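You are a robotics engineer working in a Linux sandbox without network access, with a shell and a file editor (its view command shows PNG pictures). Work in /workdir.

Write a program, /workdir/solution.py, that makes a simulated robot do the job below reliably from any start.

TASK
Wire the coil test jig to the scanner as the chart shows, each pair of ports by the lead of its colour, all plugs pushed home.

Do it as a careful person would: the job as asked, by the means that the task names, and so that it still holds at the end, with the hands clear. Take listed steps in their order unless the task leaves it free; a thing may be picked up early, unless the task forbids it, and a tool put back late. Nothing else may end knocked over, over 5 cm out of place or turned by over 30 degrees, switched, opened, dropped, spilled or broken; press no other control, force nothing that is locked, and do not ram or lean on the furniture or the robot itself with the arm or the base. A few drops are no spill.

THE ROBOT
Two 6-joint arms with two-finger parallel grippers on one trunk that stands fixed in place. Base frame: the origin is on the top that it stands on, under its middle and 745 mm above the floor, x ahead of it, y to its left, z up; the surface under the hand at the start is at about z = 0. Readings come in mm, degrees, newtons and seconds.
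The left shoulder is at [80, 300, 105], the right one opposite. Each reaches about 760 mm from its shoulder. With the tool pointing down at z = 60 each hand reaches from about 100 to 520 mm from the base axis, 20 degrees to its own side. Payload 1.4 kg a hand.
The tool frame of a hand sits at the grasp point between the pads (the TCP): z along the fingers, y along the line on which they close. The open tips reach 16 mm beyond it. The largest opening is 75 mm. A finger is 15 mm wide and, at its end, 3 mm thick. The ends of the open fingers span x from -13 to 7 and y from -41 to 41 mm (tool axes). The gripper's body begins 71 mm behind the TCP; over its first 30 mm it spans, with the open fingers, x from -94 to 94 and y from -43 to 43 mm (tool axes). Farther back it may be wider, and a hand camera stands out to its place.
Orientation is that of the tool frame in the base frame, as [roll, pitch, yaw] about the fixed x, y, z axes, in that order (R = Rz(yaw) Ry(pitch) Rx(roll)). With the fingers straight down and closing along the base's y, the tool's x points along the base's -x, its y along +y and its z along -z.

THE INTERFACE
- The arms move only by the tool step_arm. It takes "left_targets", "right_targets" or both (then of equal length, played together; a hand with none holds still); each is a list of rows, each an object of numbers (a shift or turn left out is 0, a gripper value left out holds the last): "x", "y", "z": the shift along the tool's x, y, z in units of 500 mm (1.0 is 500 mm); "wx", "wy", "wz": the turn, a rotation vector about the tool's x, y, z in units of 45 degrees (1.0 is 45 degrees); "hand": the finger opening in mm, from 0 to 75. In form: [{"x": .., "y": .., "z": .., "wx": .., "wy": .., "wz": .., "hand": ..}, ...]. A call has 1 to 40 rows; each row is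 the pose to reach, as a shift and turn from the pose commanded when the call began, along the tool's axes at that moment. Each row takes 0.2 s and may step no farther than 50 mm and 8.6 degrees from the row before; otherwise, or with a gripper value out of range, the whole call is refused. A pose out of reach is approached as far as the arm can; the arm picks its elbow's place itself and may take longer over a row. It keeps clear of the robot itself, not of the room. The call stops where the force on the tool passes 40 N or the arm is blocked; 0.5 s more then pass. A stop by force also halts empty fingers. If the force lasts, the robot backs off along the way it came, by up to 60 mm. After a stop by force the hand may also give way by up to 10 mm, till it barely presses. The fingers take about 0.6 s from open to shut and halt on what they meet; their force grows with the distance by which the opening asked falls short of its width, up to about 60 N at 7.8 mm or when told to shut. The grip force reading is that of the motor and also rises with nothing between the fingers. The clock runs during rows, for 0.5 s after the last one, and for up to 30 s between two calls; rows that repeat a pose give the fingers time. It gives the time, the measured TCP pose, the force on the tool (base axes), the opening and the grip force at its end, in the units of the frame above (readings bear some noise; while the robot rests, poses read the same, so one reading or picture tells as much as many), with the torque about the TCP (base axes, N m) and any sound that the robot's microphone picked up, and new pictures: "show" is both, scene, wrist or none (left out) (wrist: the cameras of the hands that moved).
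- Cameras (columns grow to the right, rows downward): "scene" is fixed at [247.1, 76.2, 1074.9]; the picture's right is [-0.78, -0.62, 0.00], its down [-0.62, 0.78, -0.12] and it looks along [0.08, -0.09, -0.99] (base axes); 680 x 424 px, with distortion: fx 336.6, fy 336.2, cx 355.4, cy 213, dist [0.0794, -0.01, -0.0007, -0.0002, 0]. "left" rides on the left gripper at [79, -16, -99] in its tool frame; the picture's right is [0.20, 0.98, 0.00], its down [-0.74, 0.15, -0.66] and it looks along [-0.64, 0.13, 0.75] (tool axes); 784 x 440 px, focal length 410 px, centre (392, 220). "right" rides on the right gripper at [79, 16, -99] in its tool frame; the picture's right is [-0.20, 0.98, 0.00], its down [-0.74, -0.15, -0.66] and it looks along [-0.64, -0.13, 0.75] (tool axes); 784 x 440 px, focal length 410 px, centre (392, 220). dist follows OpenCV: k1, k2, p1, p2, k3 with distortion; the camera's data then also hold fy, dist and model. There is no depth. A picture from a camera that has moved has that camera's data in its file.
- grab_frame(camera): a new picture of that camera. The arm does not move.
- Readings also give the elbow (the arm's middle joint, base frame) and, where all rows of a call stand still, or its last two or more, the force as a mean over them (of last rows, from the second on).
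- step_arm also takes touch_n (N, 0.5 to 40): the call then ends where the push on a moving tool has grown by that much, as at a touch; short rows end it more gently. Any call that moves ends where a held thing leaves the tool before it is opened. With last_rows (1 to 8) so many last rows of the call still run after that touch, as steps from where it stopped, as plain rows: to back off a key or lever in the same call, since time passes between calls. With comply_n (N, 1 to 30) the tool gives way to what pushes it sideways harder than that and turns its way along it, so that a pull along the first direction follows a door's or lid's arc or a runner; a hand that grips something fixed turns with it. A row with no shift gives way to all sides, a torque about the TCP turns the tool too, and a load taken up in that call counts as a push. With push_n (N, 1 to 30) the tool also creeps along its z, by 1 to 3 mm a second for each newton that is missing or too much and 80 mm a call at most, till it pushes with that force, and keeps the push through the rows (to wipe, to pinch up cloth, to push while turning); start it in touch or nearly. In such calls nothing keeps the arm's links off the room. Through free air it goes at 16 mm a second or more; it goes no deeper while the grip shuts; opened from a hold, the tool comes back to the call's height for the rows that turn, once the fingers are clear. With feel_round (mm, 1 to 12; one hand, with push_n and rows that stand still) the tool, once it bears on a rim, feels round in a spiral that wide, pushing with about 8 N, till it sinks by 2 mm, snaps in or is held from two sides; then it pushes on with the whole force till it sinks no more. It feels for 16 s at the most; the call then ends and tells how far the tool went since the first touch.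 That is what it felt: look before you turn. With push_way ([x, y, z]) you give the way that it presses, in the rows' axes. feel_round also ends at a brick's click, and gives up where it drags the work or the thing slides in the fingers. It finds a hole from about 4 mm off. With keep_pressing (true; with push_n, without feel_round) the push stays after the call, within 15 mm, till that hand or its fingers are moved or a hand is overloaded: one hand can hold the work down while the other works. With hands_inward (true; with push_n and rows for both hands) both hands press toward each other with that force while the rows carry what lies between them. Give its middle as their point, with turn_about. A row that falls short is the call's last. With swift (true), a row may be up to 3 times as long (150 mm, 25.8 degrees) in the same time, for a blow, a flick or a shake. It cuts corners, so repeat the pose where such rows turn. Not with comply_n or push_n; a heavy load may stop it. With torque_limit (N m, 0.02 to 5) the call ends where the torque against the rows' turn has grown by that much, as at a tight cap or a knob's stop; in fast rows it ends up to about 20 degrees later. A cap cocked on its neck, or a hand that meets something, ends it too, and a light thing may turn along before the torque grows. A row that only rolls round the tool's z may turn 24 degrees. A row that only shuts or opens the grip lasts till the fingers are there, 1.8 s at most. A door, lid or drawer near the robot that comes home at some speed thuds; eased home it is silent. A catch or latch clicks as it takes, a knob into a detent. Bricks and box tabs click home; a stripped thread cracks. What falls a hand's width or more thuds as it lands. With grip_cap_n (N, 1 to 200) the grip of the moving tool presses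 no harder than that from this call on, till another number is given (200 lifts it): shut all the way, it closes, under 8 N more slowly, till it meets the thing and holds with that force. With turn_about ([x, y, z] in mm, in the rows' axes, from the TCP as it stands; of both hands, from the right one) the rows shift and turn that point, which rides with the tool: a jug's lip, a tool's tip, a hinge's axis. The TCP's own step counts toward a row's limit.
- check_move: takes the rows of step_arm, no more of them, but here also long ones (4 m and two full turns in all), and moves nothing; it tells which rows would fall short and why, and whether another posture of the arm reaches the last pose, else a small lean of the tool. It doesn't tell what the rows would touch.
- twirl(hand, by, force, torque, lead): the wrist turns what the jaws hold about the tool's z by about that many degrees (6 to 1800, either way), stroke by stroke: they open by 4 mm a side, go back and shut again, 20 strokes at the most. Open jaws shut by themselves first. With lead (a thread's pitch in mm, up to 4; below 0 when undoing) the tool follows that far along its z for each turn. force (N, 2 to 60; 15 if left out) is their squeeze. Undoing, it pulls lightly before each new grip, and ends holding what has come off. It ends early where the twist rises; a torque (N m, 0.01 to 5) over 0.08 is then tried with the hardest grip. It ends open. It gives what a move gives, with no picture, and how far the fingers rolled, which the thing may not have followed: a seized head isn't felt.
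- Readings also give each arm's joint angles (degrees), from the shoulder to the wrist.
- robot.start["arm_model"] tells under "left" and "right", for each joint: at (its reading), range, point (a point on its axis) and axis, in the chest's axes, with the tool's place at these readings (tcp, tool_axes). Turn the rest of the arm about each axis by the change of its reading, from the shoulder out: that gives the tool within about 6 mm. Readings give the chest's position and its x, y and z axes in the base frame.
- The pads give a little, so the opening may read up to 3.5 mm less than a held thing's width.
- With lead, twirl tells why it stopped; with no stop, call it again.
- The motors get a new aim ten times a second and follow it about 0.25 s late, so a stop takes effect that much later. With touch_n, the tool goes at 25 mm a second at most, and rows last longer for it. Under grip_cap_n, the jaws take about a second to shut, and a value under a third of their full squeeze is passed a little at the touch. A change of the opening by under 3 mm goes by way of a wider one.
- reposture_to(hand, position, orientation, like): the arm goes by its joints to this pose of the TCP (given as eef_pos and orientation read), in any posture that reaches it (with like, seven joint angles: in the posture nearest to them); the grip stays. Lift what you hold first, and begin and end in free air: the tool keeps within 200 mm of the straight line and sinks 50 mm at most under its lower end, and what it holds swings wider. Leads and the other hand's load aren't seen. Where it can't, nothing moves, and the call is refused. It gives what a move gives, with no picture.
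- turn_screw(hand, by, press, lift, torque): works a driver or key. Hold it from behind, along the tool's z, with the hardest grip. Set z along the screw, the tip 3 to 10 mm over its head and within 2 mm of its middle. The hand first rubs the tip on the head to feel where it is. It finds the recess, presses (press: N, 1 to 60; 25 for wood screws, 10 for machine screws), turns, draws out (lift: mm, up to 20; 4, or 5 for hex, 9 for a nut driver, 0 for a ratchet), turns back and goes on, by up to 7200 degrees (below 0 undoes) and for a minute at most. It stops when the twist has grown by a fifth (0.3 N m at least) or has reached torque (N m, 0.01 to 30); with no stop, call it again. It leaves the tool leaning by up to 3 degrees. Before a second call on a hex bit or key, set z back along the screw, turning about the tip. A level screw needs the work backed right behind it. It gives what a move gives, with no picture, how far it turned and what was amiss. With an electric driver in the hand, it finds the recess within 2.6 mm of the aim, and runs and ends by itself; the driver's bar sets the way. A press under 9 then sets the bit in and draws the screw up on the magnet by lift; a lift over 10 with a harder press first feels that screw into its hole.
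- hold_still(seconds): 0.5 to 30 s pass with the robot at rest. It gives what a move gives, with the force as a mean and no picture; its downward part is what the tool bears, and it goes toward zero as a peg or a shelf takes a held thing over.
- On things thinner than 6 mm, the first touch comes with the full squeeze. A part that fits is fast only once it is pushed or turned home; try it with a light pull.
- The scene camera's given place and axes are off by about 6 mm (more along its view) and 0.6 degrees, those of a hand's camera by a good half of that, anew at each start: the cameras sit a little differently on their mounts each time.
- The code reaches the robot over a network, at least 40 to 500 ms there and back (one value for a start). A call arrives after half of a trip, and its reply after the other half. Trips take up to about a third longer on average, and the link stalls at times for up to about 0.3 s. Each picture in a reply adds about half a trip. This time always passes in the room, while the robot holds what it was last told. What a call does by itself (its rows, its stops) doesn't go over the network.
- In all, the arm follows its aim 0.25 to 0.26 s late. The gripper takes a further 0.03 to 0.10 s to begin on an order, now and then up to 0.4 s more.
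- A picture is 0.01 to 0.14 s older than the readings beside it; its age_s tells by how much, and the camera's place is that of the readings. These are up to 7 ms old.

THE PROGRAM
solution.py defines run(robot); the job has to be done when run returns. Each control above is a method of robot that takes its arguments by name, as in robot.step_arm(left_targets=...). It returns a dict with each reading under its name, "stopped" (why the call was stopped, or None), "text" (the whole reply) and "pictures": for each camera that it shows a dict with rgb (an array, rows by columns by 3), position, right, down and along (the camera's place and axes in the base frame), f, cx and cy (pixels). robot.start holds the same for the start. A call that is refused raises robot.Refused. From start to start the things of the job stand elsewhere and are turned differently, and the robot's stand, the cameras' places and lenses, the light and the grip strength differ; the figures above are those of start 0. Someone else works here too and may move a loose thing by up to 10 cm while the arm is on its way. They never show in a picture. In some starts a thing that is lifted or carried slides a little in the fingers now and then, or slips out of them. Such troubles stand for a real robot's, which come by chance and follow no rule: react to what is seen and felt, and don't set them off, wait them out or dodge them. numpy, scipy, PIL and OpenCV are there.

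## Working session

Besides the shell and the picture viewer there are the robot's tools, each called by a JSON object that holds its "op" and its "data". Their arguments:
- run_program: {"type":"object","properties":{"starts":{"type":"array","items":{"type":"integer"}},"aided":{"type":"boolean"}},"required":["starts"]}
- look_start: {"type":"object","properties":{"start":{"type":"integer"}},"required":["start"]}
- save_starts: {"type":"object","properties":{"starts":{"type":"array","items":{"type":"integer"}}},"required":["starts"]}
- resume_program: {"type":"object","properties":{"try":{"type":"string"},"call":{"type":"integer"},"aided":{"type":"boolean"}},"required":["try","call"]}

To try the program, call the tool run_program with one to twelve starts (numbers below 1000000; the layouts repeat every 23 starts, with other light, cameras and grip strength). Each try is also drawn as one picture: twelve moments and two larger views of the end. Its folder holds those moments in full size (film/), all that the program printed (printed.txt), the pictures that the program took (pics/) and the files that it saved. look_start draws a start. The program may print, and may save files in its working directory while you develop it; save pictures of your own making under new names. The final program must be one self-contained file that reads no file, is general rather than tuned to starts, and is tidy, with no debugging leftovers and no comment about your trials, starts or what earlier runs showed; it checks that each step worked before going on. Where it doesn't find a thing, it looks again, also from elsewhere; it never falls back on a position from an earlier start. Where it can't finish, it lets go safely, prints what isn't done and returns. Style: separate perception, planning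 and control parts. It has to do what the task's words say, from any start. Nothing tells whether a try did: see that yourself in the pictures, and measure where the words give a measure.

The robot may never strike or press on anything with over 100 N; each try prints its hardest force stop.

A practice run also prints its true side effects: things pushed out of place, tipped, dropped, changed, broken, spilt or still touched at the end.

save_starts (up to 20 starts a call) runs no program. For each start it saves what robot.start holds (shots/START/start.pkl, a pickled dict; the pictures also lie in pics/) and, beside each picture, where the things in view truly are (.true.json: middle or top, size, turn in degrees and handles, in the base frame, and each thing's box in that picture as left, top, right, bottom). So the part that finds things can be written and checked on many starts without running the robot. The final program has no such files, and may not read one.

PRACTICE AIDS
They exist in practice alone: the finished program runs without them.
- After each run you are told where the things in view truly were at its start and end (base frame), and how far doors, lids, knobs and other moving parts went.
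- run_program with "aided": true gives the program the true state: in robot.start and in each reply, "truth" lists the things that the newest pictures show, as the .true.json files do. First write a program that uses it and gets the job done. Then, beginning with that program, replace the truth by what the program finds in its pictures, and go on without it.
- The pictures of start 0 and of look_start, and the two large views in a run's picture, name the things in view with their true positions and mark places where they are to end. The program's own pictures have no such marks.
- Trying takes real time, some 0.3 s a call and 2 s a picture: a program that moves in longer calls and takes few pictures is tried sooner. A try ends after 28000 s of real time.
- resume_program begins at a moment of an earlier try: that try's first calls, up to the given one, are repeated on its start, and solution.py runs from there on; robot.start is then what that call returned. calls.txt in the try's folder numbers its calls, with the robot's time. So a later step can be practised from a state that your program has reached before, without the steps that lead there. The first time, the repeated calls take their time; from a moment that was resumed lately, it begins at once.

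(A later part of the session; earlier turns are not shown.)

```bash
cd /workdir; cat p/h_skills.py
```

```text
from g_control import *


# ---------------------------------------------------------------------------------------------
# Control: what one arm does with a plug
# ---------------------------------------------------------------------------------------------

CARRYING_LEG = 75.0
CATCH_OPENING, CATCH_GRIP = 36.0, Pose((-7.5, 0, -7)) @ Pose.placing(TOE, (0, 0, 0), PORT_GRIP.R)
PIN_LENGTH = PIN_END - BARREL_HALF
PIN_TIP = np.array([PIN_END, 0.0, 0.0])


class Hand:
    """One arm with its camera. held is the pose, in the tool frame, of the plug that it holds."""

    def __init__(self, arm, scene):
        self.arm, self.scene, self.planner = arm, scene, Planner(arm, scene)
        self.partner = self.held = self.colour = self.origin = self.width = None
        self.suspected = set()
        self.away = Pose((262, 392 * SIDE[arm.hand], 155), tool_axes(-68 * SIDE[arm.hand], 5))

    def say(self, *a): print(f"{self.arm.clock:7.1f} #{self.arm.robot.n - 1} {self.arm.hand[0]}", *[np.round(x, 1) if isinstance(x, (np.ndarray, float)) else x for x in a], flush=True) #dev

    def make_way(self, goal):
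        """Gets out of the way if the other hand is to come near."""
        if self.held is None and np.linalg.norm(self.arm.tool.p - goal.p) < 340 and np.linalg.norm(self.arm.tool.p - self.away.p) > 40:
            self.arm.travel(self.planner.route(self.planner.lowered(self.away)))

    def go(self, goal, opening=None, look=False):
        """Goes to a pose by a clear way; a plug is carried in short legs, so that a snagged cable is felt in time."""
        leg = np.inf if self.held is None else CARRYING_LEG
        self.partner.make_way(goal)
        try:
            self.arm.travel(self.planner.route(goal, self.held), opening, look, leg)
        except FellShort:
            self.partner.make_way(self.partner.arm.tool)
            self.arm.travel(self.planner.route(goal, self.held), opening, look, leg)

    def slide(self, goal, look=False, free=True, leg=np.inf):
        way = self.planner.line(self.arm.q, goal)
        if way is None:
            raise Trouble("a straight move is out of reach")
        self.arm.travel(way, look=look, leg=leg) if free else self.arm.creep(way, look)

    def servo(self, point, goal, free=True, look=True, **weights):
        """A short move that brings a point of the tool to where it is at a goal pose."""
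        if np.linalg.norm(goal(point) - self.arm.tool(point)) > 22:
            self.slide(goal, look, free)
        else:
            (self.arm.follow if free else self.arm.creep)([self.arm.correction(point, goal, **weights)], look=look)

    def rise(self, by, look=False):
        """Lifts the hand by a shift, or by as much of it as the arm can."""
        ways = (self.planner.line(self.arm.q, self.arm.tool.shifted(share * np.asarray(by))) for share in (1, 0.6, 0.3))
        self.arm.follow(next(filter(None, ways), [self.arm.q]), look=look)

    def inspect(self, colour, plug):
        """The exact pose of a loose plug, from a look steeply down on it."""
        pose = self.planner.look_pose(plug.p, plug.heading)
        if pose is None:
            return plug
        self.go(pose, 40, look=True)
        view = self.arm.view()
        masks = colour_masks(view)
        self.scene.cables.enter(view, masks)
        found = self.scene.plugs_in(view, colour, masks)
        self.say("inspect", [(p.p.round(0).tolist(), round(p.heading), round(float(s), 2)) for p, s in found]) #dev
        if not found:
            raise NotThere("the plug is not where it was seen")
        return max(found, key=lambda item: item[1] - np.linalg.norm(item[0].p - plug.p) / 60)[0]

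    def come_round(self, plug, grip, leeway):
        """Lowers the open fingers round a plug under the camera's watch, with some leeway along it; gives its pose as last seen."""
        self.go((plug @ grip).shifted(UP * 25), GRIP_OPENING, look=True)
        reach, down, heights = 8, False, [np.inf]
        for tries in range(9):
            view = self.arm.view()
            seen, share = track_plug(view, colour_masks(view)[self.colour], plug, reach)
            moved = plug.inv()(seen.p) #dev
            if share > (0.7 if reach == 4 and np.linalg.norm(seen.p - plug.p) > 7 else 0.3):
                plug, reach = Pose.level(*seen.p, seen.heading), 4
            elif reach > 4:
                raise Trouble("the plug is not under the fingers")
            along, across, height = plug.inv()(self.arm.tool(TOE)) - grip(TOE)
            self.say("track", moved, "share", round(share, 2), "miss", np.array([along, across, height])) #dev
            in_line = abs(along) < leeway + 0.4 * max(tries - 3, 0) and abs(across) < 4.5
            landed = down and heights[-1] - height < 1
            if in_line and height < (8.5 if landed else 3.2 if tries < 3 else 5.5):
                return plug
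            heights.append(height)
            down = height < 15 and (in_line or height > 6) and abs(across) < 5
            self.servo(TOE, (plug @ grip).shifted(UP * (0.5 if down else 11)), free=not down)
        raise Trouble("the fingers do not get round the plug")

    def close_on(self, least, most):
        """Shuts the fingers, with their tips bearing lightly on the table, on a thing of a width between two bounds."""
        lower = self.arm.correction(TOE, self.arm.tool.shifted(-UP * 6)) - self.arm.q
        self.arm.grip(0, bias=0.25 * lower + 0.6 * (self.arm.lead(lower) - self.arm.lead(0 * lower)))
        self.say("gripped", self.arm.opening) #dev
        self.width = self.arm.opening
        if not least < self.width < most:
            self.let_go()
            raise Trouble("the fingers did not close on the one thing alone")

    def check_alone(self, view):
        """Makes sure that no other cable is caught in the fingers. One that only seems to be is doubted just once."""
        if fingers_fouled(view, colour_masks(view), self.colour) and self.colour not in self.suspected:
            self.suspected.add(self.colour)
            raise Trouble("another cable is caught in the fingers")

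    def pick(self, step):
        """Takes a plug by its barrel and lifts it, out from under any cable that lies over its pin."""
        self.colour = step.colour
        plug = self.come_round(step.taken, step.grip, 3.5 if step.box else 6)
        seen = self.arm.tool.inv() @ plug
        pitch = turn_vector(step.grip.R @ seen.R)[1]
        self.close_on(9.5, 12.5)
        self.held, self.origin = Pose(seen.p * [1, 0, 1], step.grip.R.T @ turn([0, pitch, 0])) @ Pose((-1.5, 0, 0)), self.arm.tool
        back = self.arm.tool.shifted(plug.R @ [-30, 0, 8])
        if self.scene.cables.cover(plug(PIN_ROOM)[None], but=self.colour)[0] > 0.08 and self.planner.fits(back, 4.0):
            self.say("draw back") #dev
            self.slide(back)
        self.rise(UP * 35, look=True)
        view = self.arm.view()
        self.check_hold(view)
        self.check_alone(view)

    def hoist(self, over):
        """Lifts a lead by the plug in the fingers until it hangs free; gives where its other plug should be."""
        up, across = self.planner.hoist(over)
        self.partner.make_way(self.arm.model.tool(up[0]))
        self.arm.travel(up, leg=2 * CARRYING_LEG)
        self.check_hold()
        self.say("hoisted", self.arm.tool.p, self.arm.force) #dev
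        self.arm.travel(resampled([self.arm.q] + across, 21))
        self.check_hold()
        place = self.arm.tool(self.held([CONE_END, 0, 0])) - UP * (CABLE_LENGTH - CONE_END)
        return Pose(place, turn(UP * HANG_FACING * SIDE[self.arm.hand]) @ turn([0, 90, 0]))

    def catch(self, colour, guess):
        """Takes the plug that hangs from the other hand."""
        side, self.colour = SIDE[self.arm.hand], colour
        self.go(Pose(guess.p * [1, 1, 0] + [0, 110 * side, 200], tool_axes(-75 * side, 43)), 0, look=True)
        view = self.arm.view()
        plug, score = search_plug(view, colour_masks(view)[colour], guess, patch_of(range(-100, 61, 3), range(-60, 61, 2)) @ guess.R.T, [4, 4, 10, 0.01, 2, 5])
        self.say("hanging", guess.p, guess.inv()(plug.p), turn_vector(guess.R.T @ plug.R), "score", round(float(score), 2)) #dev
        for k in range(PEEKS): #dev
            if k % 5 == 4: self.arm.note(self.arm.robot.hold_still(seconds=3)) #dev
            r = self.arm.robot.grab_frame(camera=self.arm.hand); self.arm.picture = r["pictures"][self.arm.hand]; view = self.arm.view() #dev
            plug, score = search_plug(view, colour_masks(view)[colour], guess, patch_of(range(-100, 61, 3), range(-60, 61, 2)) @ guess.R.T, [4, 4, 10, 0.01, 2, 5]) #dev
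            self.say("hanging", r.get("clock"), guess.inv()(plug.p), turn_vector(guess.R.T @ plug.R), "score", round(float(score), 2)) #dev
        if score < 0.4:
            raise Trouble("no plug hangs from the lead")
        plug, ray = Pose(plug.p, guess.R), unit(plug.p - view.camera.p)
        self.go(plug @ Pose((-25, 0, 50)) @ CATCH_GRIP, CATCH_OPENING, look=True)
        view = self.arm.view()
        shifts = np.array([ray * depth + plug.R[:, 1] * across for depth in range(-40, 41, 2) for across in range(-20, 21, 2)])
        seen, score = search_plug(view, colour_masks(view)[colour], plug, shifts, [2, 4, 4, 0.01, 2, 2])
        self.say("from above", plug.inv()(seen.p), turn_vector(plug.R.T @ seen.R), "score", round(float(score), 2)) #dev
        plug = Pose(seen.p, guess.R)
        for tries, height in enumerate((24, 9, 0, 0, 0, 0, 0, 0)):
            self.servo(TOE, plug @ Pose((0, 0, height)) @ CATCH_GRIP)
            view = self.arm.view()
            seen, share = track_plug(view, colour_masks(view)[colour], plug, 8)
            moved = plug.inv()(seen.p) #dev
            if share > 0.3:
                plug = Pose(seen.p, guess.R)
            miss = plug.inv()(self.arm.tool(TOE)) - CATCH_GRIP(TOE)
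            self.say("catch", moved, turn_vector(plug.R.T @ seen.R), "share", round(share, 2), "miss", miss) #dev
            if share > 0.3 and np.all(np.abs(miss) < np.array([2.5, 6, 2]) + 0.3 * max(tries - 3, 0)):
                break
        else:
            raise Trouble("the fingers do not get round the hanging plug")
        seen = self.arm.tool.inv() @ plug
        self.arm.grip(0)
        self.say("gripped", self.arm.opening) #dev
        self.width = self.arm.opening
        if not 9.5 < self.width < 12.5:
            raise Trouble("the fingers did not close on the hanging plug")
        self.held = Pose(seen.p * [1, 0, 1], CATCH_GRIP.R.T @ turn([0, turn_vector(CATCH_GRIP.R @ seen.R)[1], 0]))
        self.arm.picture = None
        self.check_hold(self.arm.view())

    def pull(self, step):
        """Takes a piece of cable and draws it along, low over the table."""
        self.colour = step.colour
        self.go((step.taken @ step.grip).shifted(UP * 25), 19, look=True)
        view = self.arm.view()
        piece = track_cable(view, colour_masks(view)[self.colour], step.taken)
        if piece is None:
            raise Trouble("the cable is not under the fingers")
        self.say("cable off by", step.taken.inv()(piece.p)[1]) #dev
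        tool = piece @ step.grip
        self.servo(TOE, tool.shifted(UP * 10), look=False)
        self.slide(tool.shifted(-UP * 4), free=False)
        self.close_on(0.3, 5.8)
        try:
            self.rise(UP * PULL_HEIGHT, look=True)
            self.check_alone(self.arm.view())
            self.slide(tool.shifted(step.pull + UP * PULL_HEIGHT), leg=50)
        finally:
            self.say("pulled, opening", self.arm.opening) #dev
            self.let_go(19)

    def check_hold(self, view=None):
        """Makes sure that the plug is still held; notes how it sits if a view shows that well, as it does not for the black one."""
        if self.arm.opening < 0.6 * self.width:
            self.held = None
            raise Trouble("the plug slipped out of the fingers")
        if view and self.colour in HUES:
            held, share = held_plug(view, colour_masks(view)[self.colour], self.held)
            self.say("  held", (self.held.inv() @ held)(PIN_TIP) - PIN_TIP, turn_vector(self.held.R.T @ held.R), "share", round(share, 2), "w", self.arm.opening) #dev
            if share > 0.33:
                self.held = held

    def let_go(self, opening=GRIP_OPENING):
        self.arm.grip(opening)
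        self.held = None
        self.rise(UP * 30)

    def lay(self, tool, run=110):
        """Lays the held plug on the table, with the tool at a pose. It is drawn there lengthwise,
        by up to a run, so that its cable does not swing it round."""
        starts = [tool @ self.held @ Pose((-run * share, 0, 20)) @ self.held.inv() for share in (1, 0.75, 0.5, 0.25, 0)]
        self.go(next((pose for pose in starts if self.planner.fits(pose, 10.0)), starts[-1]))
        self.check_hold()
        if run:
            self.slide(tool.shifted(UP * 15))
        self.slide(tool.shifted(UP * 1.5), free=False)
        self.let_go(30)

    def put_back(self):
        """Lays what the hand holds where it came from, or failing that lets go of it low over the table."""
        if self.held is not None:
            with contextlib.suppress(Trouble):
                self.lay(self.origin, 0)
        if self.held is not None:
            lows = (self.arm.tool.shifted(UP * (height - self.arm.tool(TOE)[2])) for height in (8, 25, 45))
            with contextlib.suppress(Trouble):
                self.slide(next((low for low in lows if self.planner.clearance(low, self.held) > 4), self.arm.tool), free=False)
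            self.let_go(30)


class Aim:
    """Where a port's hole may truly be, seen from where the pictures put it, given the tries that missed it."""

    OFFSETS = np.array(list(itertools.product(np.arange(-6, 6.1, 0.5), repeat=2)))
    CATCH = 1.7

    def __init__(self):
        self.odds = (1 + np.sum((self.OFFSETS / [1.3, 2.0]) ** 2, axis=1) / 4) ** -3

    def catches(self, offsets):
        return 1 / (1 + (np.linalg.norm(np.atleast_2d(offsets)[:, None] - self.OFFSETS, axis=2) / self.CATCH) ** 6)

    def best(self):
        return self.OFFSETS[np.argmax(self.catches(self.OFFSETS) @ self.odds)]

    def missed(self, offsets):
        self.odds *= 1 - 0.9 * self.catches(offsets).max(axis=0)


class Insertion:
    """Plugs the plug that a hand holds into its port of a box."""

    NOSE_DOWN = 1.5
    """A held plug's outline makes it seem to point lower than it does, by about this angle."""

    def __init__(self, hand, box):
        self.hand, self.arm, self.box, self.panel = hand, hand.arm, box, hand.scene.panels[box]
        self.aim, self.drift, self.face_depth = Aim(), np.zeros(2), 1.0

    @property
    def port(self):
        return self.hand.scene.home(self.hand.colour, self.box) @ Pose((BARREL_HALF, 0, 0))

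    def tip(self):
        """The pin's tip: its depth in the port and its offset from the port's middle."""
        return self.port.inv()(self.arm.tool(self.hand.held(PIN_TIP)))

    def pose(self, depth, offset=(0, 0), R=None):
        return Pose.placing(self.hand.held(PIN_TIP), self.port([depth, *offset]), self.in_line() if R is None else R)

    def in_line(self):
        """The tool's axes that put the pin as well in line with the port as the box leaves room for."""
        lean = turn_vector(self.hand.held.R.T @ PORT_GRIP.R.T) + [0, self.NOSE_DOWN, 0]
        for most in np.arange(12, -7, -1.5):
            R = self.port.R @ turn(np.clip(lean, [-4, -7, -4], [4, most, 4])) @ PORT_GRIP.R
            if self.hand.planner.clearance(self.pose(PIN_LENGTH, R=R)) > 2:
                break
        if abs(lean[1] - np.clip(lean[1], -7, most)) > 4:
            raise Trouble("the plug sits askew in the fingers")
        return R

    def face_port(self):
        """Carries the plug to where the camera shows the panel, and finds that again."""
        poses = [self.pose(-gap, (0, rise)) for gap, rise in ((95, 28), (70, 28), (45, 20), (70, 50))]
        for pose in [pose for pose in poses if self.hand.planner.reach(pose) is not None]:
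            self.hand.go(pose, look=True)
            view = self.arm.view()
            self.hand.check_hold(view)
            before = self.panel.pose #dev
            if self.panel.locate(view, widely=True):
                self.hand.say("panel", before.inv()(self.panel.pose.p), turn_vector(before.R.T @ self.panel.pose.R)) #dev
                return
        raise Trouble(f"the {self.box} is not in sight")

    def line_up(self, gaps, offset):
        """Brings the pin's tip close before its port, by gaps that get smaller."""
        for gap in gaps:
            self.hand.servo(self.hand.held(PIN_TIP), self.pose(-gap, offset + [0, 3 * (gap > 20)]),
                            weights=np.diag([0.5, 1, 1]) @ self.port.R.T, turn_weight=1.5 if gap > 10 else 0.7)
            view = self.arm.view()
            self.hand.check_hold(view if gap > 10 else None)
            found = self.panel.locate(view, widely=gap > 10)
            if not found and gap > 20:
                raise Trouble(f"the {self.box} is not in sight")
            tip = self.tip()
            self.hand.say("line", gap, "tip", tip, "lean", turn_vector(self.arm.tool.R @ self.in_line().T), "found" if found else "NOT FOUND") #dev
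            if tip[0] > -8 and np.linalg.norm(tip[1:] - offset) < 1.8:
                break

    def press(self, depth, offset, force, R, leans=()):
        """Aims the pin at a depth and presses with a further force, by way of some leans; gives where the tip gets to."""
        def posture(at, lean=(0, 0)):
            q = self.hand.planner.reach(self.pose(at, offset, turn(self.port.R @ [0, *lean]) @ R), self.arm.q, margin=0.0)
            if q is None:
                raise Trouble("the port is out of reach")
            return q

        beyond = self.arm.lead(posture(depth + 2) - posture(depth)) + self.arm.give(self.hand.held(PIN_TIP), force * self.port.R[:, 0])
        self.arm.send([posture(depth, lean) + beyond for lean in [*leans, (0, 0)]])
        self.hand.say("  push", depth, force, len(leans), self.tip(), "F", self.arm.force, "lean", turn_vector(self.arm.tool.R @ self.in_line().T), self.arm.opening, self.arm.heard) #dev
        self.hand.check_hold()
        return self.tip()

    def enters(self, offset):
        """Feels whether the pin goes into the hole, steering it toward an offset on the way."""
        R, path = self.arm.tool.R, []
        for depth, force in ((-1.5, 0), (1, 0), (3.5, 0), (6.5, 1.5), (9.5, 3), (12, 4)):
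            for _ in range(3 if depth < 2 else 1):
                path.append(self.press(depth, offset + self.drift, force, R))
                miss = path[-1][1:] - offset
                self.drift = np.clip(self.drift - 0.6 * miss * (np.abs(miss) > 1) * (depth < 5), -6, 6)
                if np.linalg.norm(miss) < 2.2:
                    break
            if path[-1][0] > self.face_depth + 6.5:
                return True
            if depth - path[-1][0] > 7:
                break
        self.face_depth = max(min(self.face_depth, path[-1][0] - 1.5), -4)
        self.aim.missed([tip[1:] for tip in path if tip[0] > path[-1][0] - 1.5])
        return False

    def snaps_home(self):
        """Pushes a pin that has entered on, rocking it where it sticks, until it is heard to snap in."""
        start = tip = self.tip()
        R, force, stalls = self.in_line(), 4.0, 0
        self.arm.heard = ""
        while stalls < 6 and tip[0] < start[0] + 17:
            leans = [(1.5 + stalls / 2) * np.array([np.cos(a), np.sin(a)]) for a in np.radians(range(0, 361, 60))] if stalls > 1 else []
            before, tip = tip, self.press(tip[0] + 3, start[1:], force, R, leans)
            if "snap" in self.arm.heard:
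                return True
            stalls += tip[0] - before[0] < 1.3
            force = min(force + (2.5 if force < 7 or tip[0] - before[0] < 1.3 else 0), 13)
        self.aim.missed([start[1:]])
        return False

    def draw_out(self, gap):
        """Takes the pin straight back to a gap before the panel."""
        self.arm.send([self.arm.q + self.arm.lead(np.zeros(6))])
        depth = self.tip()[0]
        if depth > -gap + 5:
            self.hand.slide(self.arm.tool.shifted(self.port.R[:, 0] * (-gap - depth)), free=False)

    def goes_home(self):
        gaps, pushes = (32, 15, 5, 5), 0
        for _ in range(9):
            offset = self.aim.best()
            self.line_up(gaps, offset)
            entered = self.enters(offset)
            if entered and self.snaps_home():
                return True
            self.hand.say("MISSED", offset, entered) #dev
            pushes += entered
            if pushes > 2:
                break
            if entered:
                self.draw_out(14)
            gaps = (13, 5, 5)
        return False

    def run(self):
        """Ends with the plug home and let go, or else raises Trouble with the plug clear of the port."""
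        self.face_port()
        self.arm.heard = ""
        try:
            home = self.goes_home()
        except Trouble as trouble:
            self.hand.say("in port:", trouble) #dev
            home = "snap" in self.arm.heard and self.tip()[0] > PIN_LENGTH - 8
        if not home:
            self.draw_out(25) if self.hand.held is not None else self.hand.let_go()
            raise Trouble("the plug does not go home")
        self.arm.grip(20)
        self.hand.held = None
        self.hand.rise(self.port.R @ [-10, 0, 28])
```

```bash
cd /workdir; cat ed.py; cat ev.sh; cat evo.py; cat pv.py; cat replay.py; cat x7.py; ls runs | tail -12; cat dev.py; cat x2.py
```

```text
def edit(f,*pairs):
    s=open('/workdir/p/'+f).read()
    for a,b in pairs:
        if isinstance(a,tuple):
            i=s.index(a[0]); j=s.index(a[1],i) if a[1] else len(s); s=s[:i]+b+s[j:]
        else:
            assert s.count(a)==1,(a,s.count(a)); s=s.replace(a,b)
    open('/workdir/p/'+f,'w').write(s)
#!/bin/bash
# events of a run
for r in "$@"; do echo "== $r"; grep -E "${P:-step|SEATED|TROUBLE|MISSED|!!|no plan|Stopped|NOT|lag|in port|draw back|UNSEAT|Trace|Error|cable off|pulled}" runs/$r/dev.txt | sed -E 's/np.float64//g; s/array//g; s/ +/ /g; s/None //g; s/\[ /[/g; s/ \]/]/g; s/; the commanded pose.*//' | sed -E "s#(crowd [0-9]\.[0-9][0-9]?).*#\1#; s#step (left|right) ##" | uniq | cut -c1-${W:-125}; done
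"""top-down mosaics at the REST surveys of a run: evo.py RUN first last step"""
from replay import *
import re
def top(vs,k,yc,w=720,h=400):
    out=np.zeros((int(h*k),int(w*k),3),np.float32); W=np.zeros(out.shape[:2],np.float32)+1e-6
    for v in vs:
        a=([490,yc+w/2,3.],[0,-1/k,0],[-1/k,0,0],out.shape[1::-1])
        im=v.sheet(v.rgb,*a).astype(np.float32); m=v.sheet(v.unhidden(),*a)
        r,c=np.mgrid[:out.shape[0],:out.shape[1]]/k
        d=np.hypot(490-r-v.camera.p[0],yc+w/2-c-v.camera.p[1]); ww=m*np.exp(-d/9)*1e18
        out+=im*ww[...,None]; W+=ww
    return (out/W[...,None]).astype(np.uint8)
def surveys(run):
    t=open(f'runs/{run}/dev.txt').read().split('\n'); ids=[]; prev=False
    for l in t:
        m=re.search(r'([\d.]+) #(\d+) \w loose',l)
        if m and not prev: ids.append((int(m[2]),float(m[1])))
        prev=bool(m)
    return ids
if __name__=='__main__':
    run=sys.argv[1]; S=surveys(run); S=eval('S['+sys.argv[2]+']'); k=float(sys.argv[3]) if len(sys.argv)>3 else .66
    V,M,P,L=calibrated(run,[j for i,_ in S for j in (i-1,i)]); yc=(P['jig'].pose.p[1]+P['scanner'].pose.p[1])/2*.6; ims=[]
    for i,t in S:
        im=gam(top([v for kk,v in V.items() if kk[0] in (i-1,i)],k,yc),.8).copy(); cv2.putText(im,f'#{i} {t:.0f}s',(3,14),0,.5,(255,0,255),1); ims.append(im)
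    save('a',grid(ims,int(1930//ims[0].shape[1])))
"""pv.py k n crop RUN:ids ... : pictures of several runs on one sheet"""
from tools import *
k=float(sys.argv[1]); n=int(sys.argv[2]); c=eval(sys.argv[3]); ims=[]
for a in sys.argv[4:]:
    r,ids=a.split(':'); ids=eval('['+ids+']'); L=read(r,ids)
    for i in ids:
        for cam,p in (L[i][2].get('pictures') or {}).items():
            im=p['rgb'][::-1,::-1]
            if c: im=im[c[1]:c[3],c[0]:c[2]]
            im=cv2.resize(gam(np.ascontiguousarray(im),.75),None,fx=k,fy=k,interpolation=cv2.INTER_AREA if k<1 else cv2.INTER_CUBIC); cv2.putText(im,f'{r.split("start")[1]}:{i}{cam[0]}',(5,16),0,.55,(255,0,255),2); ims.append(im)
save('a',grid(ims,n))
"""calibrated views of a run"""
from t10 import *
from e_scene import *
import os,pickle
def calibrated(run,ids,ncal=11):
    f=f'/workdir/runs/{run}/cal.pkl'
    if not os.path.exists(f):
        V,M,L=views(run,range(1,ncal+1)); vs=[V[k] for k in sorted(V)]; P={}
        discover_panels(P,vs[4:]); calibrate(P,vs)
        for p in P.values(): p.first_sighting=None; p.face.lay=None
        pickle.dump(({h:M[h].errors for h in HANDS},P),open(f,'wb'))
    e,P=pickle.load(open(f,'rb'))
    V,M,L=views(run,ids)
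    for h in HANDS: M[h].set_errors(e[h])
    for v in V.values(): v.place()
    return V,M,P,L
from replay import *
from i_job import *
cases=[('023_start3','red','left',43,[44,45,46,47,49],81,(269.2,52.3,102.8)),('023_start16','yellow','left',41,[44,45,46,47],81,(267.1,49.9,107.1)),('023_start12','red','left',46,[47,48,49,50],61,(266.3,49.7,109.3)),('023_start1','yellow','left',44,[45,46,47,48],79,(270.8,55.8,106.7))]
ims=[]
for run,c,h,s,ids,fin,g in cases:
    V,M,P,L=calibrated(run,[s,fin]+ids); guess=Pose(g,turn(UP*72)@turn([0,90,0])); v=V[s,h]
    plug,sc=search_plug(v,colour_masks(v)[c],guess,patch_of(range(-100, 61, 3), range(-60, 61, 2)) @ guess.R.T,[4,4,10,.01,1,8])
    print(run,'side',guess.inv()(plug.p),turn_vector(guess.R.T@plug.R),sc); ray=unit(plug.p-v.camera.p); v=V[ids[0],h]
    shifts = np.array([ray * depth + plug.R[:, 1] * across for depth in range(-40, 41, 2) for across in range(-20, 21, 2)])
    plug,sc=search_plug(v,colour_masks(v)[c],plug,shifts,[1,4,4,.01,5,3]); print('   above',guess.inv()(plug.p),turn_vector(guess.R.T@plug.R),sc); ims.append(crop(v,plug,None,(40,40),4))
    for i in ids[1:]:
        v=V[i,h]; m=colour_masks(v)[c]
        sh=patch_of(range(-6,7),range(-6,7))[:,[2,0,1]]@plug.R.T
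        p2,f=fit_plug(v,m,plug,[.3,4,4,.01,.2,.2],(4,2.5,1.5,1)); print('   ',guess.inv()(p2.p),f.mean().round(2)); ims.append(crop(v,p2,f,(40,40),4)); plug=p2
    if len(ids)<5: ims.append(ims[-1]*0)
    seen=v.tool.inv()@plug
    v=V[fin,h]; held,sh=held_plug(v,colour_masks(v)[c],CATCH_GRIP.inv())
    print('   seen',(CATCH_GRIP@seen).p,turn_vector((CATCH_GRIP@seen).R),'held',(CATCH_GRIP@held).p,turn_vector((CATCH_GRIP@held).R),round(sh,2)); ims.append(crop(v,v.tool@held,None,(40,40),4))
save('a',grid(ims,6))
021_start12
021_start16
021_start3
021_start8
022_start1
022_start12
022_start16
022_start3
023_start1
023_start12
023_start16
023_start3
import sys; sys.path[:0]=['/workdir/p','/workdir']
from tools import *
from a_base import *
import b_panel
np.set_printoptions(suppress=True,linewidth=220,precision=2)
SURV=[0,1,2,3,5,7,10,12,14,16,19,21]
def rpose(r,h): return Pose(r[h+'_eef_pos'],Rotation.from_euler('xyz',r[h+'_orientation'],degrees=True).as_matrix())
def views(run,ids=None,models=None):
    L=read(run,ids); st=L[0][2]; V={}
    if 'arm_model' not in st: st['arm_model']=load(int(run.split('start')[1])%23)['arm_model']
    if models is None:
        models={}
        for h in HANDS:
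            p=st['pictures'][h]; C=Pose(p['position'],Rotation.from_matrix(np.array([p['right'],p['down'],p['along']]).T).as_matrix())
            models[h]=ArmModel(Chain(st['arm_model'][h],np.array([0,0,105.])),rpose(st,h).inv()@C)
    for i,(n,k,r) in enumerate(L):
        if 'left_eef_pos' in r: last=r
        if ids is not None and i not in ids: continue
        for h,p in (r.get('pictures') or {}).items():
            if h in HANDS:
                m=models[h]; q=m.chain.inverse(rpose(last,h),np.array(last[h+'_joint angles'])[m.chain.used])
                V[i,h]=b_panel.View(p,m,q,last[h+'_grip_width'])
    return V,models,L
def up(im): return np.ascontiguousarray(im[::-1,::-1])
def survey(s,run=None,ids=None):
    import pickle
    e,P=pickle.load(open('/workdir/cal.pkl','rb'))[s]
    V,M,L=views(run or f'015_start{s}',ids)
    for h in HANDS: M[h].set_errors(e[h])
    for v in V.values(): v.place()
    return V,M,P
from evo import *
from j_exp import *
import types
V,M,P=survey(0); sc=Scene(); sc.panels=P
pl={h:Planner(types.SimpleNamespace(hand=h,model=M[h]),sc) for h in HANDS}
for h in HANDS:
    s=SIDE[h]; p=pl[h]; o=pl[HANDS[h=='left']]
    for x,y,hd in ((390,0,-90),(200,80,-70),(300,250,-90),(150,100,-60),(330,-100,0)):
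        plug=Pose.level(x,s*y,40,s*hd); p.arm.q=p.reach(plug@USUAL_GRIP)
        if p.arm.q is None: print('no',x,y); continue
        a,b=p.hoist(plug([-110,0,0])); print(h,x,y,len(a),len(b),a[-1].round(),b[-1].round(),min(p.clearance(p.arm.model.tool(q)) for q in a).round())
    p.arm.q=b[-1]; t=p.arm.model.tool(b[-1])@USUAL_GRIP.inv(); place=t([CONE_END,0,0])-UP*(CABLE_LENGTH-CONE_END); print(place)
    g=Pose(place, turn(UP * HANG_FACING * s) @ turn([0, 90, 0]))
    o.arm.q=o.reach(Pose(g.p * [1, 1, 0] + [20, -170 * s, 158], tool_axes(90 * s, 5))); print(o.arm.q.round())
    w=o.route(g@Pose((-25,0,50))@CATCH_GRIP); print(len(w),w[-1].round(),[int(np.linalg.norm(o.arm.model.tool(q)(o.points)[:,:2]-place[:2],axis=1).min()) for q in w])
    o.arm.q=o.reach(g@CATCH_GRIP); print(o.arm.q.round())
    w=p.route(p.aloft(260,230*s,330)); print(len(w),[int(np.linalg.norm(p.arm.model.tool(q).p-place)) for q in w]); p.arm.q=w[-1]
    for y in (-90,100,372):
        ws=[[k.arm.q]+k.route(Pose((320,s*y-300*s*i,220),tool_axes(0,50))) for i,k in enumerate((p,o))]; n=int(1.5*max(map(len,ws)))
        print(y,n,[int(np.linalg.norm(p.arm.model.tool(a).p-o.arm.model.tool(b).p)) for a,b in zip(*[resampled(w,n) for w in ws])])
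```

```bash
cd /workdir; f=$(ls -d runs/023_* | head -1); echo $f; ls $f; cut -c1-190 $f/dev.txt | grep -v "hanging" | head -120
```

```text
runs/023_start1
cal.pkl
calls.txt
dev.txt
film
film.png
log.pkl
pics
printed.txt
solution.py
   30.5 #10 l panels [('jig', array([422.,  76.,  42.]), np.float64(-3.5)), ('scanner', array([ 436., -213.,   42.]), np.float64(-0.3))] 16
   30.5 #10 l chart True
   58.0 #14 l loose red(256,-88,93;0.87)(284,-86,93;0.87) ora(268,26,-96;0.86)(240,29,-98;0.85) yel(399,-210,109;0.95)(372,-219,108;0.93) gre(386,-29,-108;0.81)(361,-18,-105;0.78) blu(179,-5
   63.3 #15 r inspect [([399.0, -210.0, 6.0], 107, 0.95), ([372.0, -219.0, 6.0], 108, 0.93)]
   63.3 #15 r step right yellow [ 372.1 -218.7    6. ] 108.1 winding 141.0
   66.7 #16 r track [ 3.2  1.6 -1.7] share 0.9 miss [-3.3  2.2 24.8]
   68.6 #17 r track [1.1 0.3 0.2] share 0.9 miss [-2.1  1.1 10.2]
   70.9 #18 r track [-0.6  0.  -0.5] share 0.9 miss [ 1.4 -1.   8. ]
   73.1 #19 r track [ 0.2 -0.   0.1] share 0.9 miss [ 1.6 -1.   7.9]
   75.0 #20 r gripped 10.2
   76.6 #21 r   held [ 1.9 -2.1  0.4] [ 0.  -0.3 -2.9] share 0.6 w 10.2
   88.2 #26 r hoisted [ 303.2 -218.8  626.9] [-0.3  0.3  0.5]
  118.2 #45 l from above [-3.3  2.8  5.3] [-0.   5.9 -7. ] score 0.9
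  120.5 #46 l catch [ 4.9 -1.1 -1.4] [ 0.   6.  -7.5] share 0.4 miss [-3.1  1.4 25. ]
  122.3 #47 l catch [-2.5 -1.1  3.5] [0.  0.  7.9] share 0.3 miss [1.6 2.8 4.4]
  124.1 #48 l catch [ 1.1 -0.4 -0. ] [-0.   2.6  8.3] share 0.4 miss [-0.6  0.   1. ]
  126.0 #49 l gripped 10.8
  126.0 #50 l   held [ -3.   -0.4 -12.4] [-0.  10.8 -0.5] share 0.6 w 10.8
  143.7 #60 r   held [-1.3  0.4  0.2] [-0.  -0.   0.7] share 0.7 w 10.2
  143.7 #60 l   held [-2.7 -0.4  1.6] [-0.  -1.6  0.1] share 0.4 w 10.8
  147.8 #62 r   held [-1.7  1.   0. ] [0.  0.6 0.9] share 0.8 w 10.5
  147.8 #62 r panel [-0.2 -1.8 -0. ] [-0.  -0.  -0.4]
  150.7 #63 r   held [ 0.4  0.  -0. ] [-0.  -0.1  0.2] share 0.8 w 10.5
  150.7 #63 r line 32 tip [-33.6  -0.9   0.1] lean [0.1 0.4 0.2] found
  152.6 #64 r   held [-0.9  0.1  0.1] [-0.   0.2 -0.1] share 0.8 w 10.5
  152.6 #64 r line 15 tip [-16.9   0.4  -1.8] lean [-0.3  0.5 -0.1] found
  154.5 #65 r line 5 tip [-6.5 -1.1 -1. ] lean [-0.2 -1.1 -0.3] found
  155.8 #66 r   push -1.5 0 0 [-0.1  0.1  0.5] F [-3.8 -1.1 -0.7] lean [-0.2 -1.2 -0.4] 10.5 
  156.8 #67 r   push 1 0 0 [ 1.6 -0.4 -0.8] F [-4.  -1.4 -1.4] lean [-0.4 -1.  -0.3] 10.5 
  157.8 #68 r   push 3.5 0 0 [ 3.7 -0.7 -0.6] F [-3.8 -0.7  0.1] lean [-0.6 -1.  -0.4] 10.5 
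  158.8 #69 r   push 6.5 1.5 0 [ 5.7 -1.4 -0.7] F [-6.9 -1.1 -0.3] lean [-0.4 -1.1 -0.2] 10.5 
  159.8 #70 r   push 9.5 3 0 [ 9.8 -1.5 -0.3] F [-6.8 -2.4 -0.5] lean [-0.4 -1.2 -0.3] 10.5 
  160.8 #71 r   push 12.8 4.0 0 [13.2 -1.7 -0.5] F [-9.7  0.1  0.7] lean [-0.3 -0.5 -0.1] 10.5 
  161.9 #72 r   push 16.2 6.5 0 [14.9 -2.  -0.2] F [-14.9  -0.9   0.7] lean [-0.2 -0.1  0. ] 10.5 
  162.8 #73 r   push 17.9 9.0 0 [17.6 -2.1  0.5] F [-12.4  -1.2  -1.5] lean [-0.2 -0.3  0. ] 10.5 
  163.9 #74 r   push 20.6 9.0 0 [19.4 -2.1  0.3] F [-15.7  -0.7  -0.2] lean [-0.2 -0.4  0. ] 10.5 snap
  167.8 #76 r SEATED yellow scanner
  171.4 #78 l   held [-0.8  1.1  6.2] [-0.  -7.7  1.3] share 0.6 w 10.8
  171.4 #78 l panel [0.7 1.3 0.9] [-0.1 -0.1  0.4]
  174.3 #79 l   held [-1.1  0.  -0.1] [0.  0.4 0.3] share 0.6 w 10.8
  174.3 #79 l line 32 tip [-35.7   0.5   0.2] lean [-0.   0.5  0.2] found
  176.2 #80 l   held [ 0.   0.1 -0. ] [0.  0.1 0.1] share 0.7 w 10.8
  176.2 #80 l line 15 tip [-16.8   0.6  -2.9] lean [0.4 0.3 0.1] found
  178.1 #81 l line 5 tip [-7.6 -0.1 -3. ] lean [ 0.2 -1.3 -0.1] found
  179.9 #82 l line 5 tip [-3.7 -0.5 -0.1] lean [-0.3 -2.   0.2] found
  181.1 #83 l   push -1.5 0 0 [-2.  -0.8 -0. ] F [-3.1  1.9 -2. ] lean [-0.5 -1.9  0.1] 10.8 
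  182.2 #84 l   push 1 0 0 [-0.1  0.  -1. ] F [-3.7  1.  -0.4] lean [-0.3 -1.7  0.1] 10.8 
  183.2 #85 l   push 3.5 0 0 [ 2.4  0.3 -0.7] F [-4.1  2.5 -0.1] lean [-0.3 -1.7  0.2] 10.8 
  184.1 #86 l   push 6.5 1.5 0 [ 4.7  0.7 -0.2] F [-6.7  1.8  0.2] lean [-0.1 -1.9  0.1] 10.8 
  185.3 #87 l   push 9.5 3 0 [ 9.8  0.8 -0.1] F [-5.5  0.2 -0.2] lean [-0.1 -1.8  0.2] 10.8 
  186.3 #88 l   push 12.8 4.0 0 [11.5  1.   0.1] F [-10.6   2.5   0.1] lean [ 0.1 -0.6 -0. ] 10.8 
  187.3 #89 l   push 14.5 6.5 0 [13.2  1.6  0.1] F [-15.1   2.3   0.2] lean [ 0.3 -0.2 -0.1] 10.8 
  188.3 #90 l   push 16.2 9.0 0 [17.6  1.4  0.8] F [-13.6   2.7   1.5] lean [ 0.2 -0.4  0.1] 10.8 snap
  192.2 #92 l SEATED yellow jig
  199.1 #94 l loose
```

```bash
cd /workdir; for s in 1 3 12 16; do grep hanging runs/023_start$s/dev.txt | cut -c1-110 | head -8; echo; done; cat src/rec.py; cat lint.py
```

```text
   96.7 #28 l hanging [270.8  55.8 106.7] [-8.   2.8 -1.7] [  0.    1.  -11.8] score 1.0
   96.7 #29 l hanging None [-10.3  16.5  -8.4] [  0.    1.6 -10.3] score 1.0
   96.7 #30 l hanging None [-8.3 26.1 14.8] [-0.  -0.6 -9.3] score 0.9
   96.7 #31 l hanging None [-10.1  -0.7 -13.9] [  0.    2.2 -12.2] score 1.0
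   96.7 #32 l hanging None [-10.7  37.2  14.8] [ 0.   1.2 -7.6] score 1.0
  102.9 #34 l hanging None [-8.7 15.2  0.9] [  0.    1.7 -10.5] score 1.0
  102.9 #35 l hanging None [-9.1 17.9  1.4] [ 0.   1.9 -9.5] score 1.0
  102.9 #36 l hanging None [-9.3 18.4  3.8] [  0.    2.3 -10.3] score 1.0

   88.8 #27 l hanging [269.2  52.3 102.8] [ -6.4  23.1 -11. ] [-0.   0.7  1.6] score 0.9
   88.8 #28 l hanging None [-6.2 -0.1 -6.7] [ 0.   0.3 -1.8] score 0.9
   88.8 #29 l hanging None [-5.8  2.6 -2.7] [-0.  -0.  -0.8] score 1.0
   88.8 #30 l hanging None [-5.7 14.  -4.5] [-0.   0.3  0.7] score 1.0
   88.8 #31 l hanging None [-6.1 13.7 -5.3] [-0.   0.2  0.5] score 1.0
   94.0 #33 l hanging None [-6.  10.9 -5.4] [-0.   0.3  0.3] score 1.0
   94.0 #34 l hanging None [-5.9 10.9 -5.5] [-0.   0.4  0.3] score 1.0
   94.0 #35 l hanging None [-6.  11.  -5.3] [-0.   0.3  0.3] score 1.0

   93.3 #30 l hanging [266.3  49.7 109.3] [-18.6  -6.6  -8.2] [ 0.   1.9 -7.8] score 1.0
   93.3 #31 l hanging None [-18.4   2.4  -8.6] [ 0.   1.8 -6.2] score 1.0
   93.3 #32 l hanging None [-18.3   5.9 -11. ] [ 0.   1.8 -6. ] score 1.0
   93.3 #33 l hanging None [-18.3   5.8 -11.1] [ 0.   1.8 -6. ] score 1.0
   93.3 #34 l hanging None [-18.4   5.8 -11. ] [ 0.   1.8 -6.1] score 1.0
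   98.3 #36 l hanging None [-18.4   5.7 -10.9] [ 0.   1.7 -5.9] score 1.0
   98.3 #37 l hanging None [-18.4   5.7 -10.8] [ 0.   1.7 -5.9] score 1.0
   98.3 #38 l hanging None [-18.4   5.7 -10.8] [ 0.   1.7 -5.9] score 1.0

   88.7 #27 l hanging [267.1  49.9 107.1] [-14.8  13.2 -11. ] [-0.   1.4  0.1] score 0.9
   88.7 #28 l hanging None [-19.1  38.8 -41.6] [-0.   2.8  5. ] score 0.9
   88.7 #29 l hanging None [-14.8 -15.6 -10.6] [ 0.   1.6 -4.3] score 0.9
   88.7 #30 l hanging None [-16.8 -46.   22.6] [-0.  -2.  -8.6] score 0.9
   88.7 #31 l hanging None [-13.9   7.2 -10.9] [ 0.   1.3 -0.8] score 0.9
   93.8 #33 l hanging None [-14.9   6.2 -11.1] [ 0.   0.9 -0.4] score 0.9
   93.8 #34 l hanging None [-16.5  27.4 -30.2] [-0.   2.8  2.7] score 0.9
   93.8 #35 l hanging None [-14.2 -14.6  -6.8] [ 0.   0.9 -4.1] score 0.9

import pickle, numpy as np
np.set_printoptions(suppress=True,linewidth=200)
class Rec:
    """Development only: records every call and reply."""
    def __init__(s,robot):
        s._r=robot; s.start=robot.start; s.Refused=robot.Refused; s.f=open('log.pkl','wb'); s.n=0; s.put('start',{},robot.start)
    def put(s,name,k,o):
        import cv2
        o=dict(o)
        if o.get('pictures'): o['pictures']={c:{**p,'rgb':cv2.imencode('.png',p['rgb'])[1]} for c,p in o['pictures'].items()}
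        pickle.dump((name,k,o),s.f); s.f.flush(); s.n+=1
    def __getattr__(s,name):
        def call(**k):
            o=getattr(s._r,name)(**k); s.put(name,k,o); return o
        return call
def read(run,ids=None):
    import cv2
    f=open(f'/workdir/runs/{run}/log.pkl','rb'); L=[]
    while True:
        try: n,k,o=pickle.load(f)
        except Exception: return L
        if ids is not None and len(L) and len(L) not in ids: o['pictures']=None
        for p in (o.get('pictures') or {}).values(): p['rgb']=cv2.imdecode(p['rgb'],-1)
        L.append((n,k,o))
import ast,builtins,sys,dis,types,re
src=open('/workdir/solution.py').read(); g={}; code=compile(src,'s','exec'); exec(code,g); T=ast.parse(src)
def walk(c):
    for i in dis.get_instructions(c):
        if i.opname=='LOAD_GLOBAL' and i.argval not in g and not hasattr(builtins,i.argval): print('undefined',i.argval,c.co_name)
    for k in c.co_consts:
        if isinstance(k,types.CodeType): walk(k)
walk(code)
import numpy as np,cv2,itertools,collections,contextlib
defined={n.name for n in ast.walk(T) if isinstance(n,(ast.FunctionDef,ast.ClassDef))}|{n.attr for n in ast.walk(T) if isinstance(n,ast.Attribute) and isinstance(n.ctx,ast.Store)}|{n.id for n in ast.walk(T) if isinstance(n,ast.Name) and isinstance(n.ctx,ast.Store)}
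known=set().union(*[dir(x) for x in (np,np.linalg,np.ndarray,cv2,itertools,collections,contextlib,list,dict,set,str,g['Rotation'],g['Step'],g['Look'])])
print('unknown attrs',{n.attr for n in ast.walk(T) if isinstance(n,ast.Attribute)}-defined-known)
names=[n.name for n in ast.walk(T) if isinstance(n,(ast.FunctionDef,ast.ClassDef))]+[k for k in g if k.isupper()]
print('unused',[n for n in names if len(re.findall(r'\b'+n+r'\b',src))<2 and not n.startswith('__')])
```

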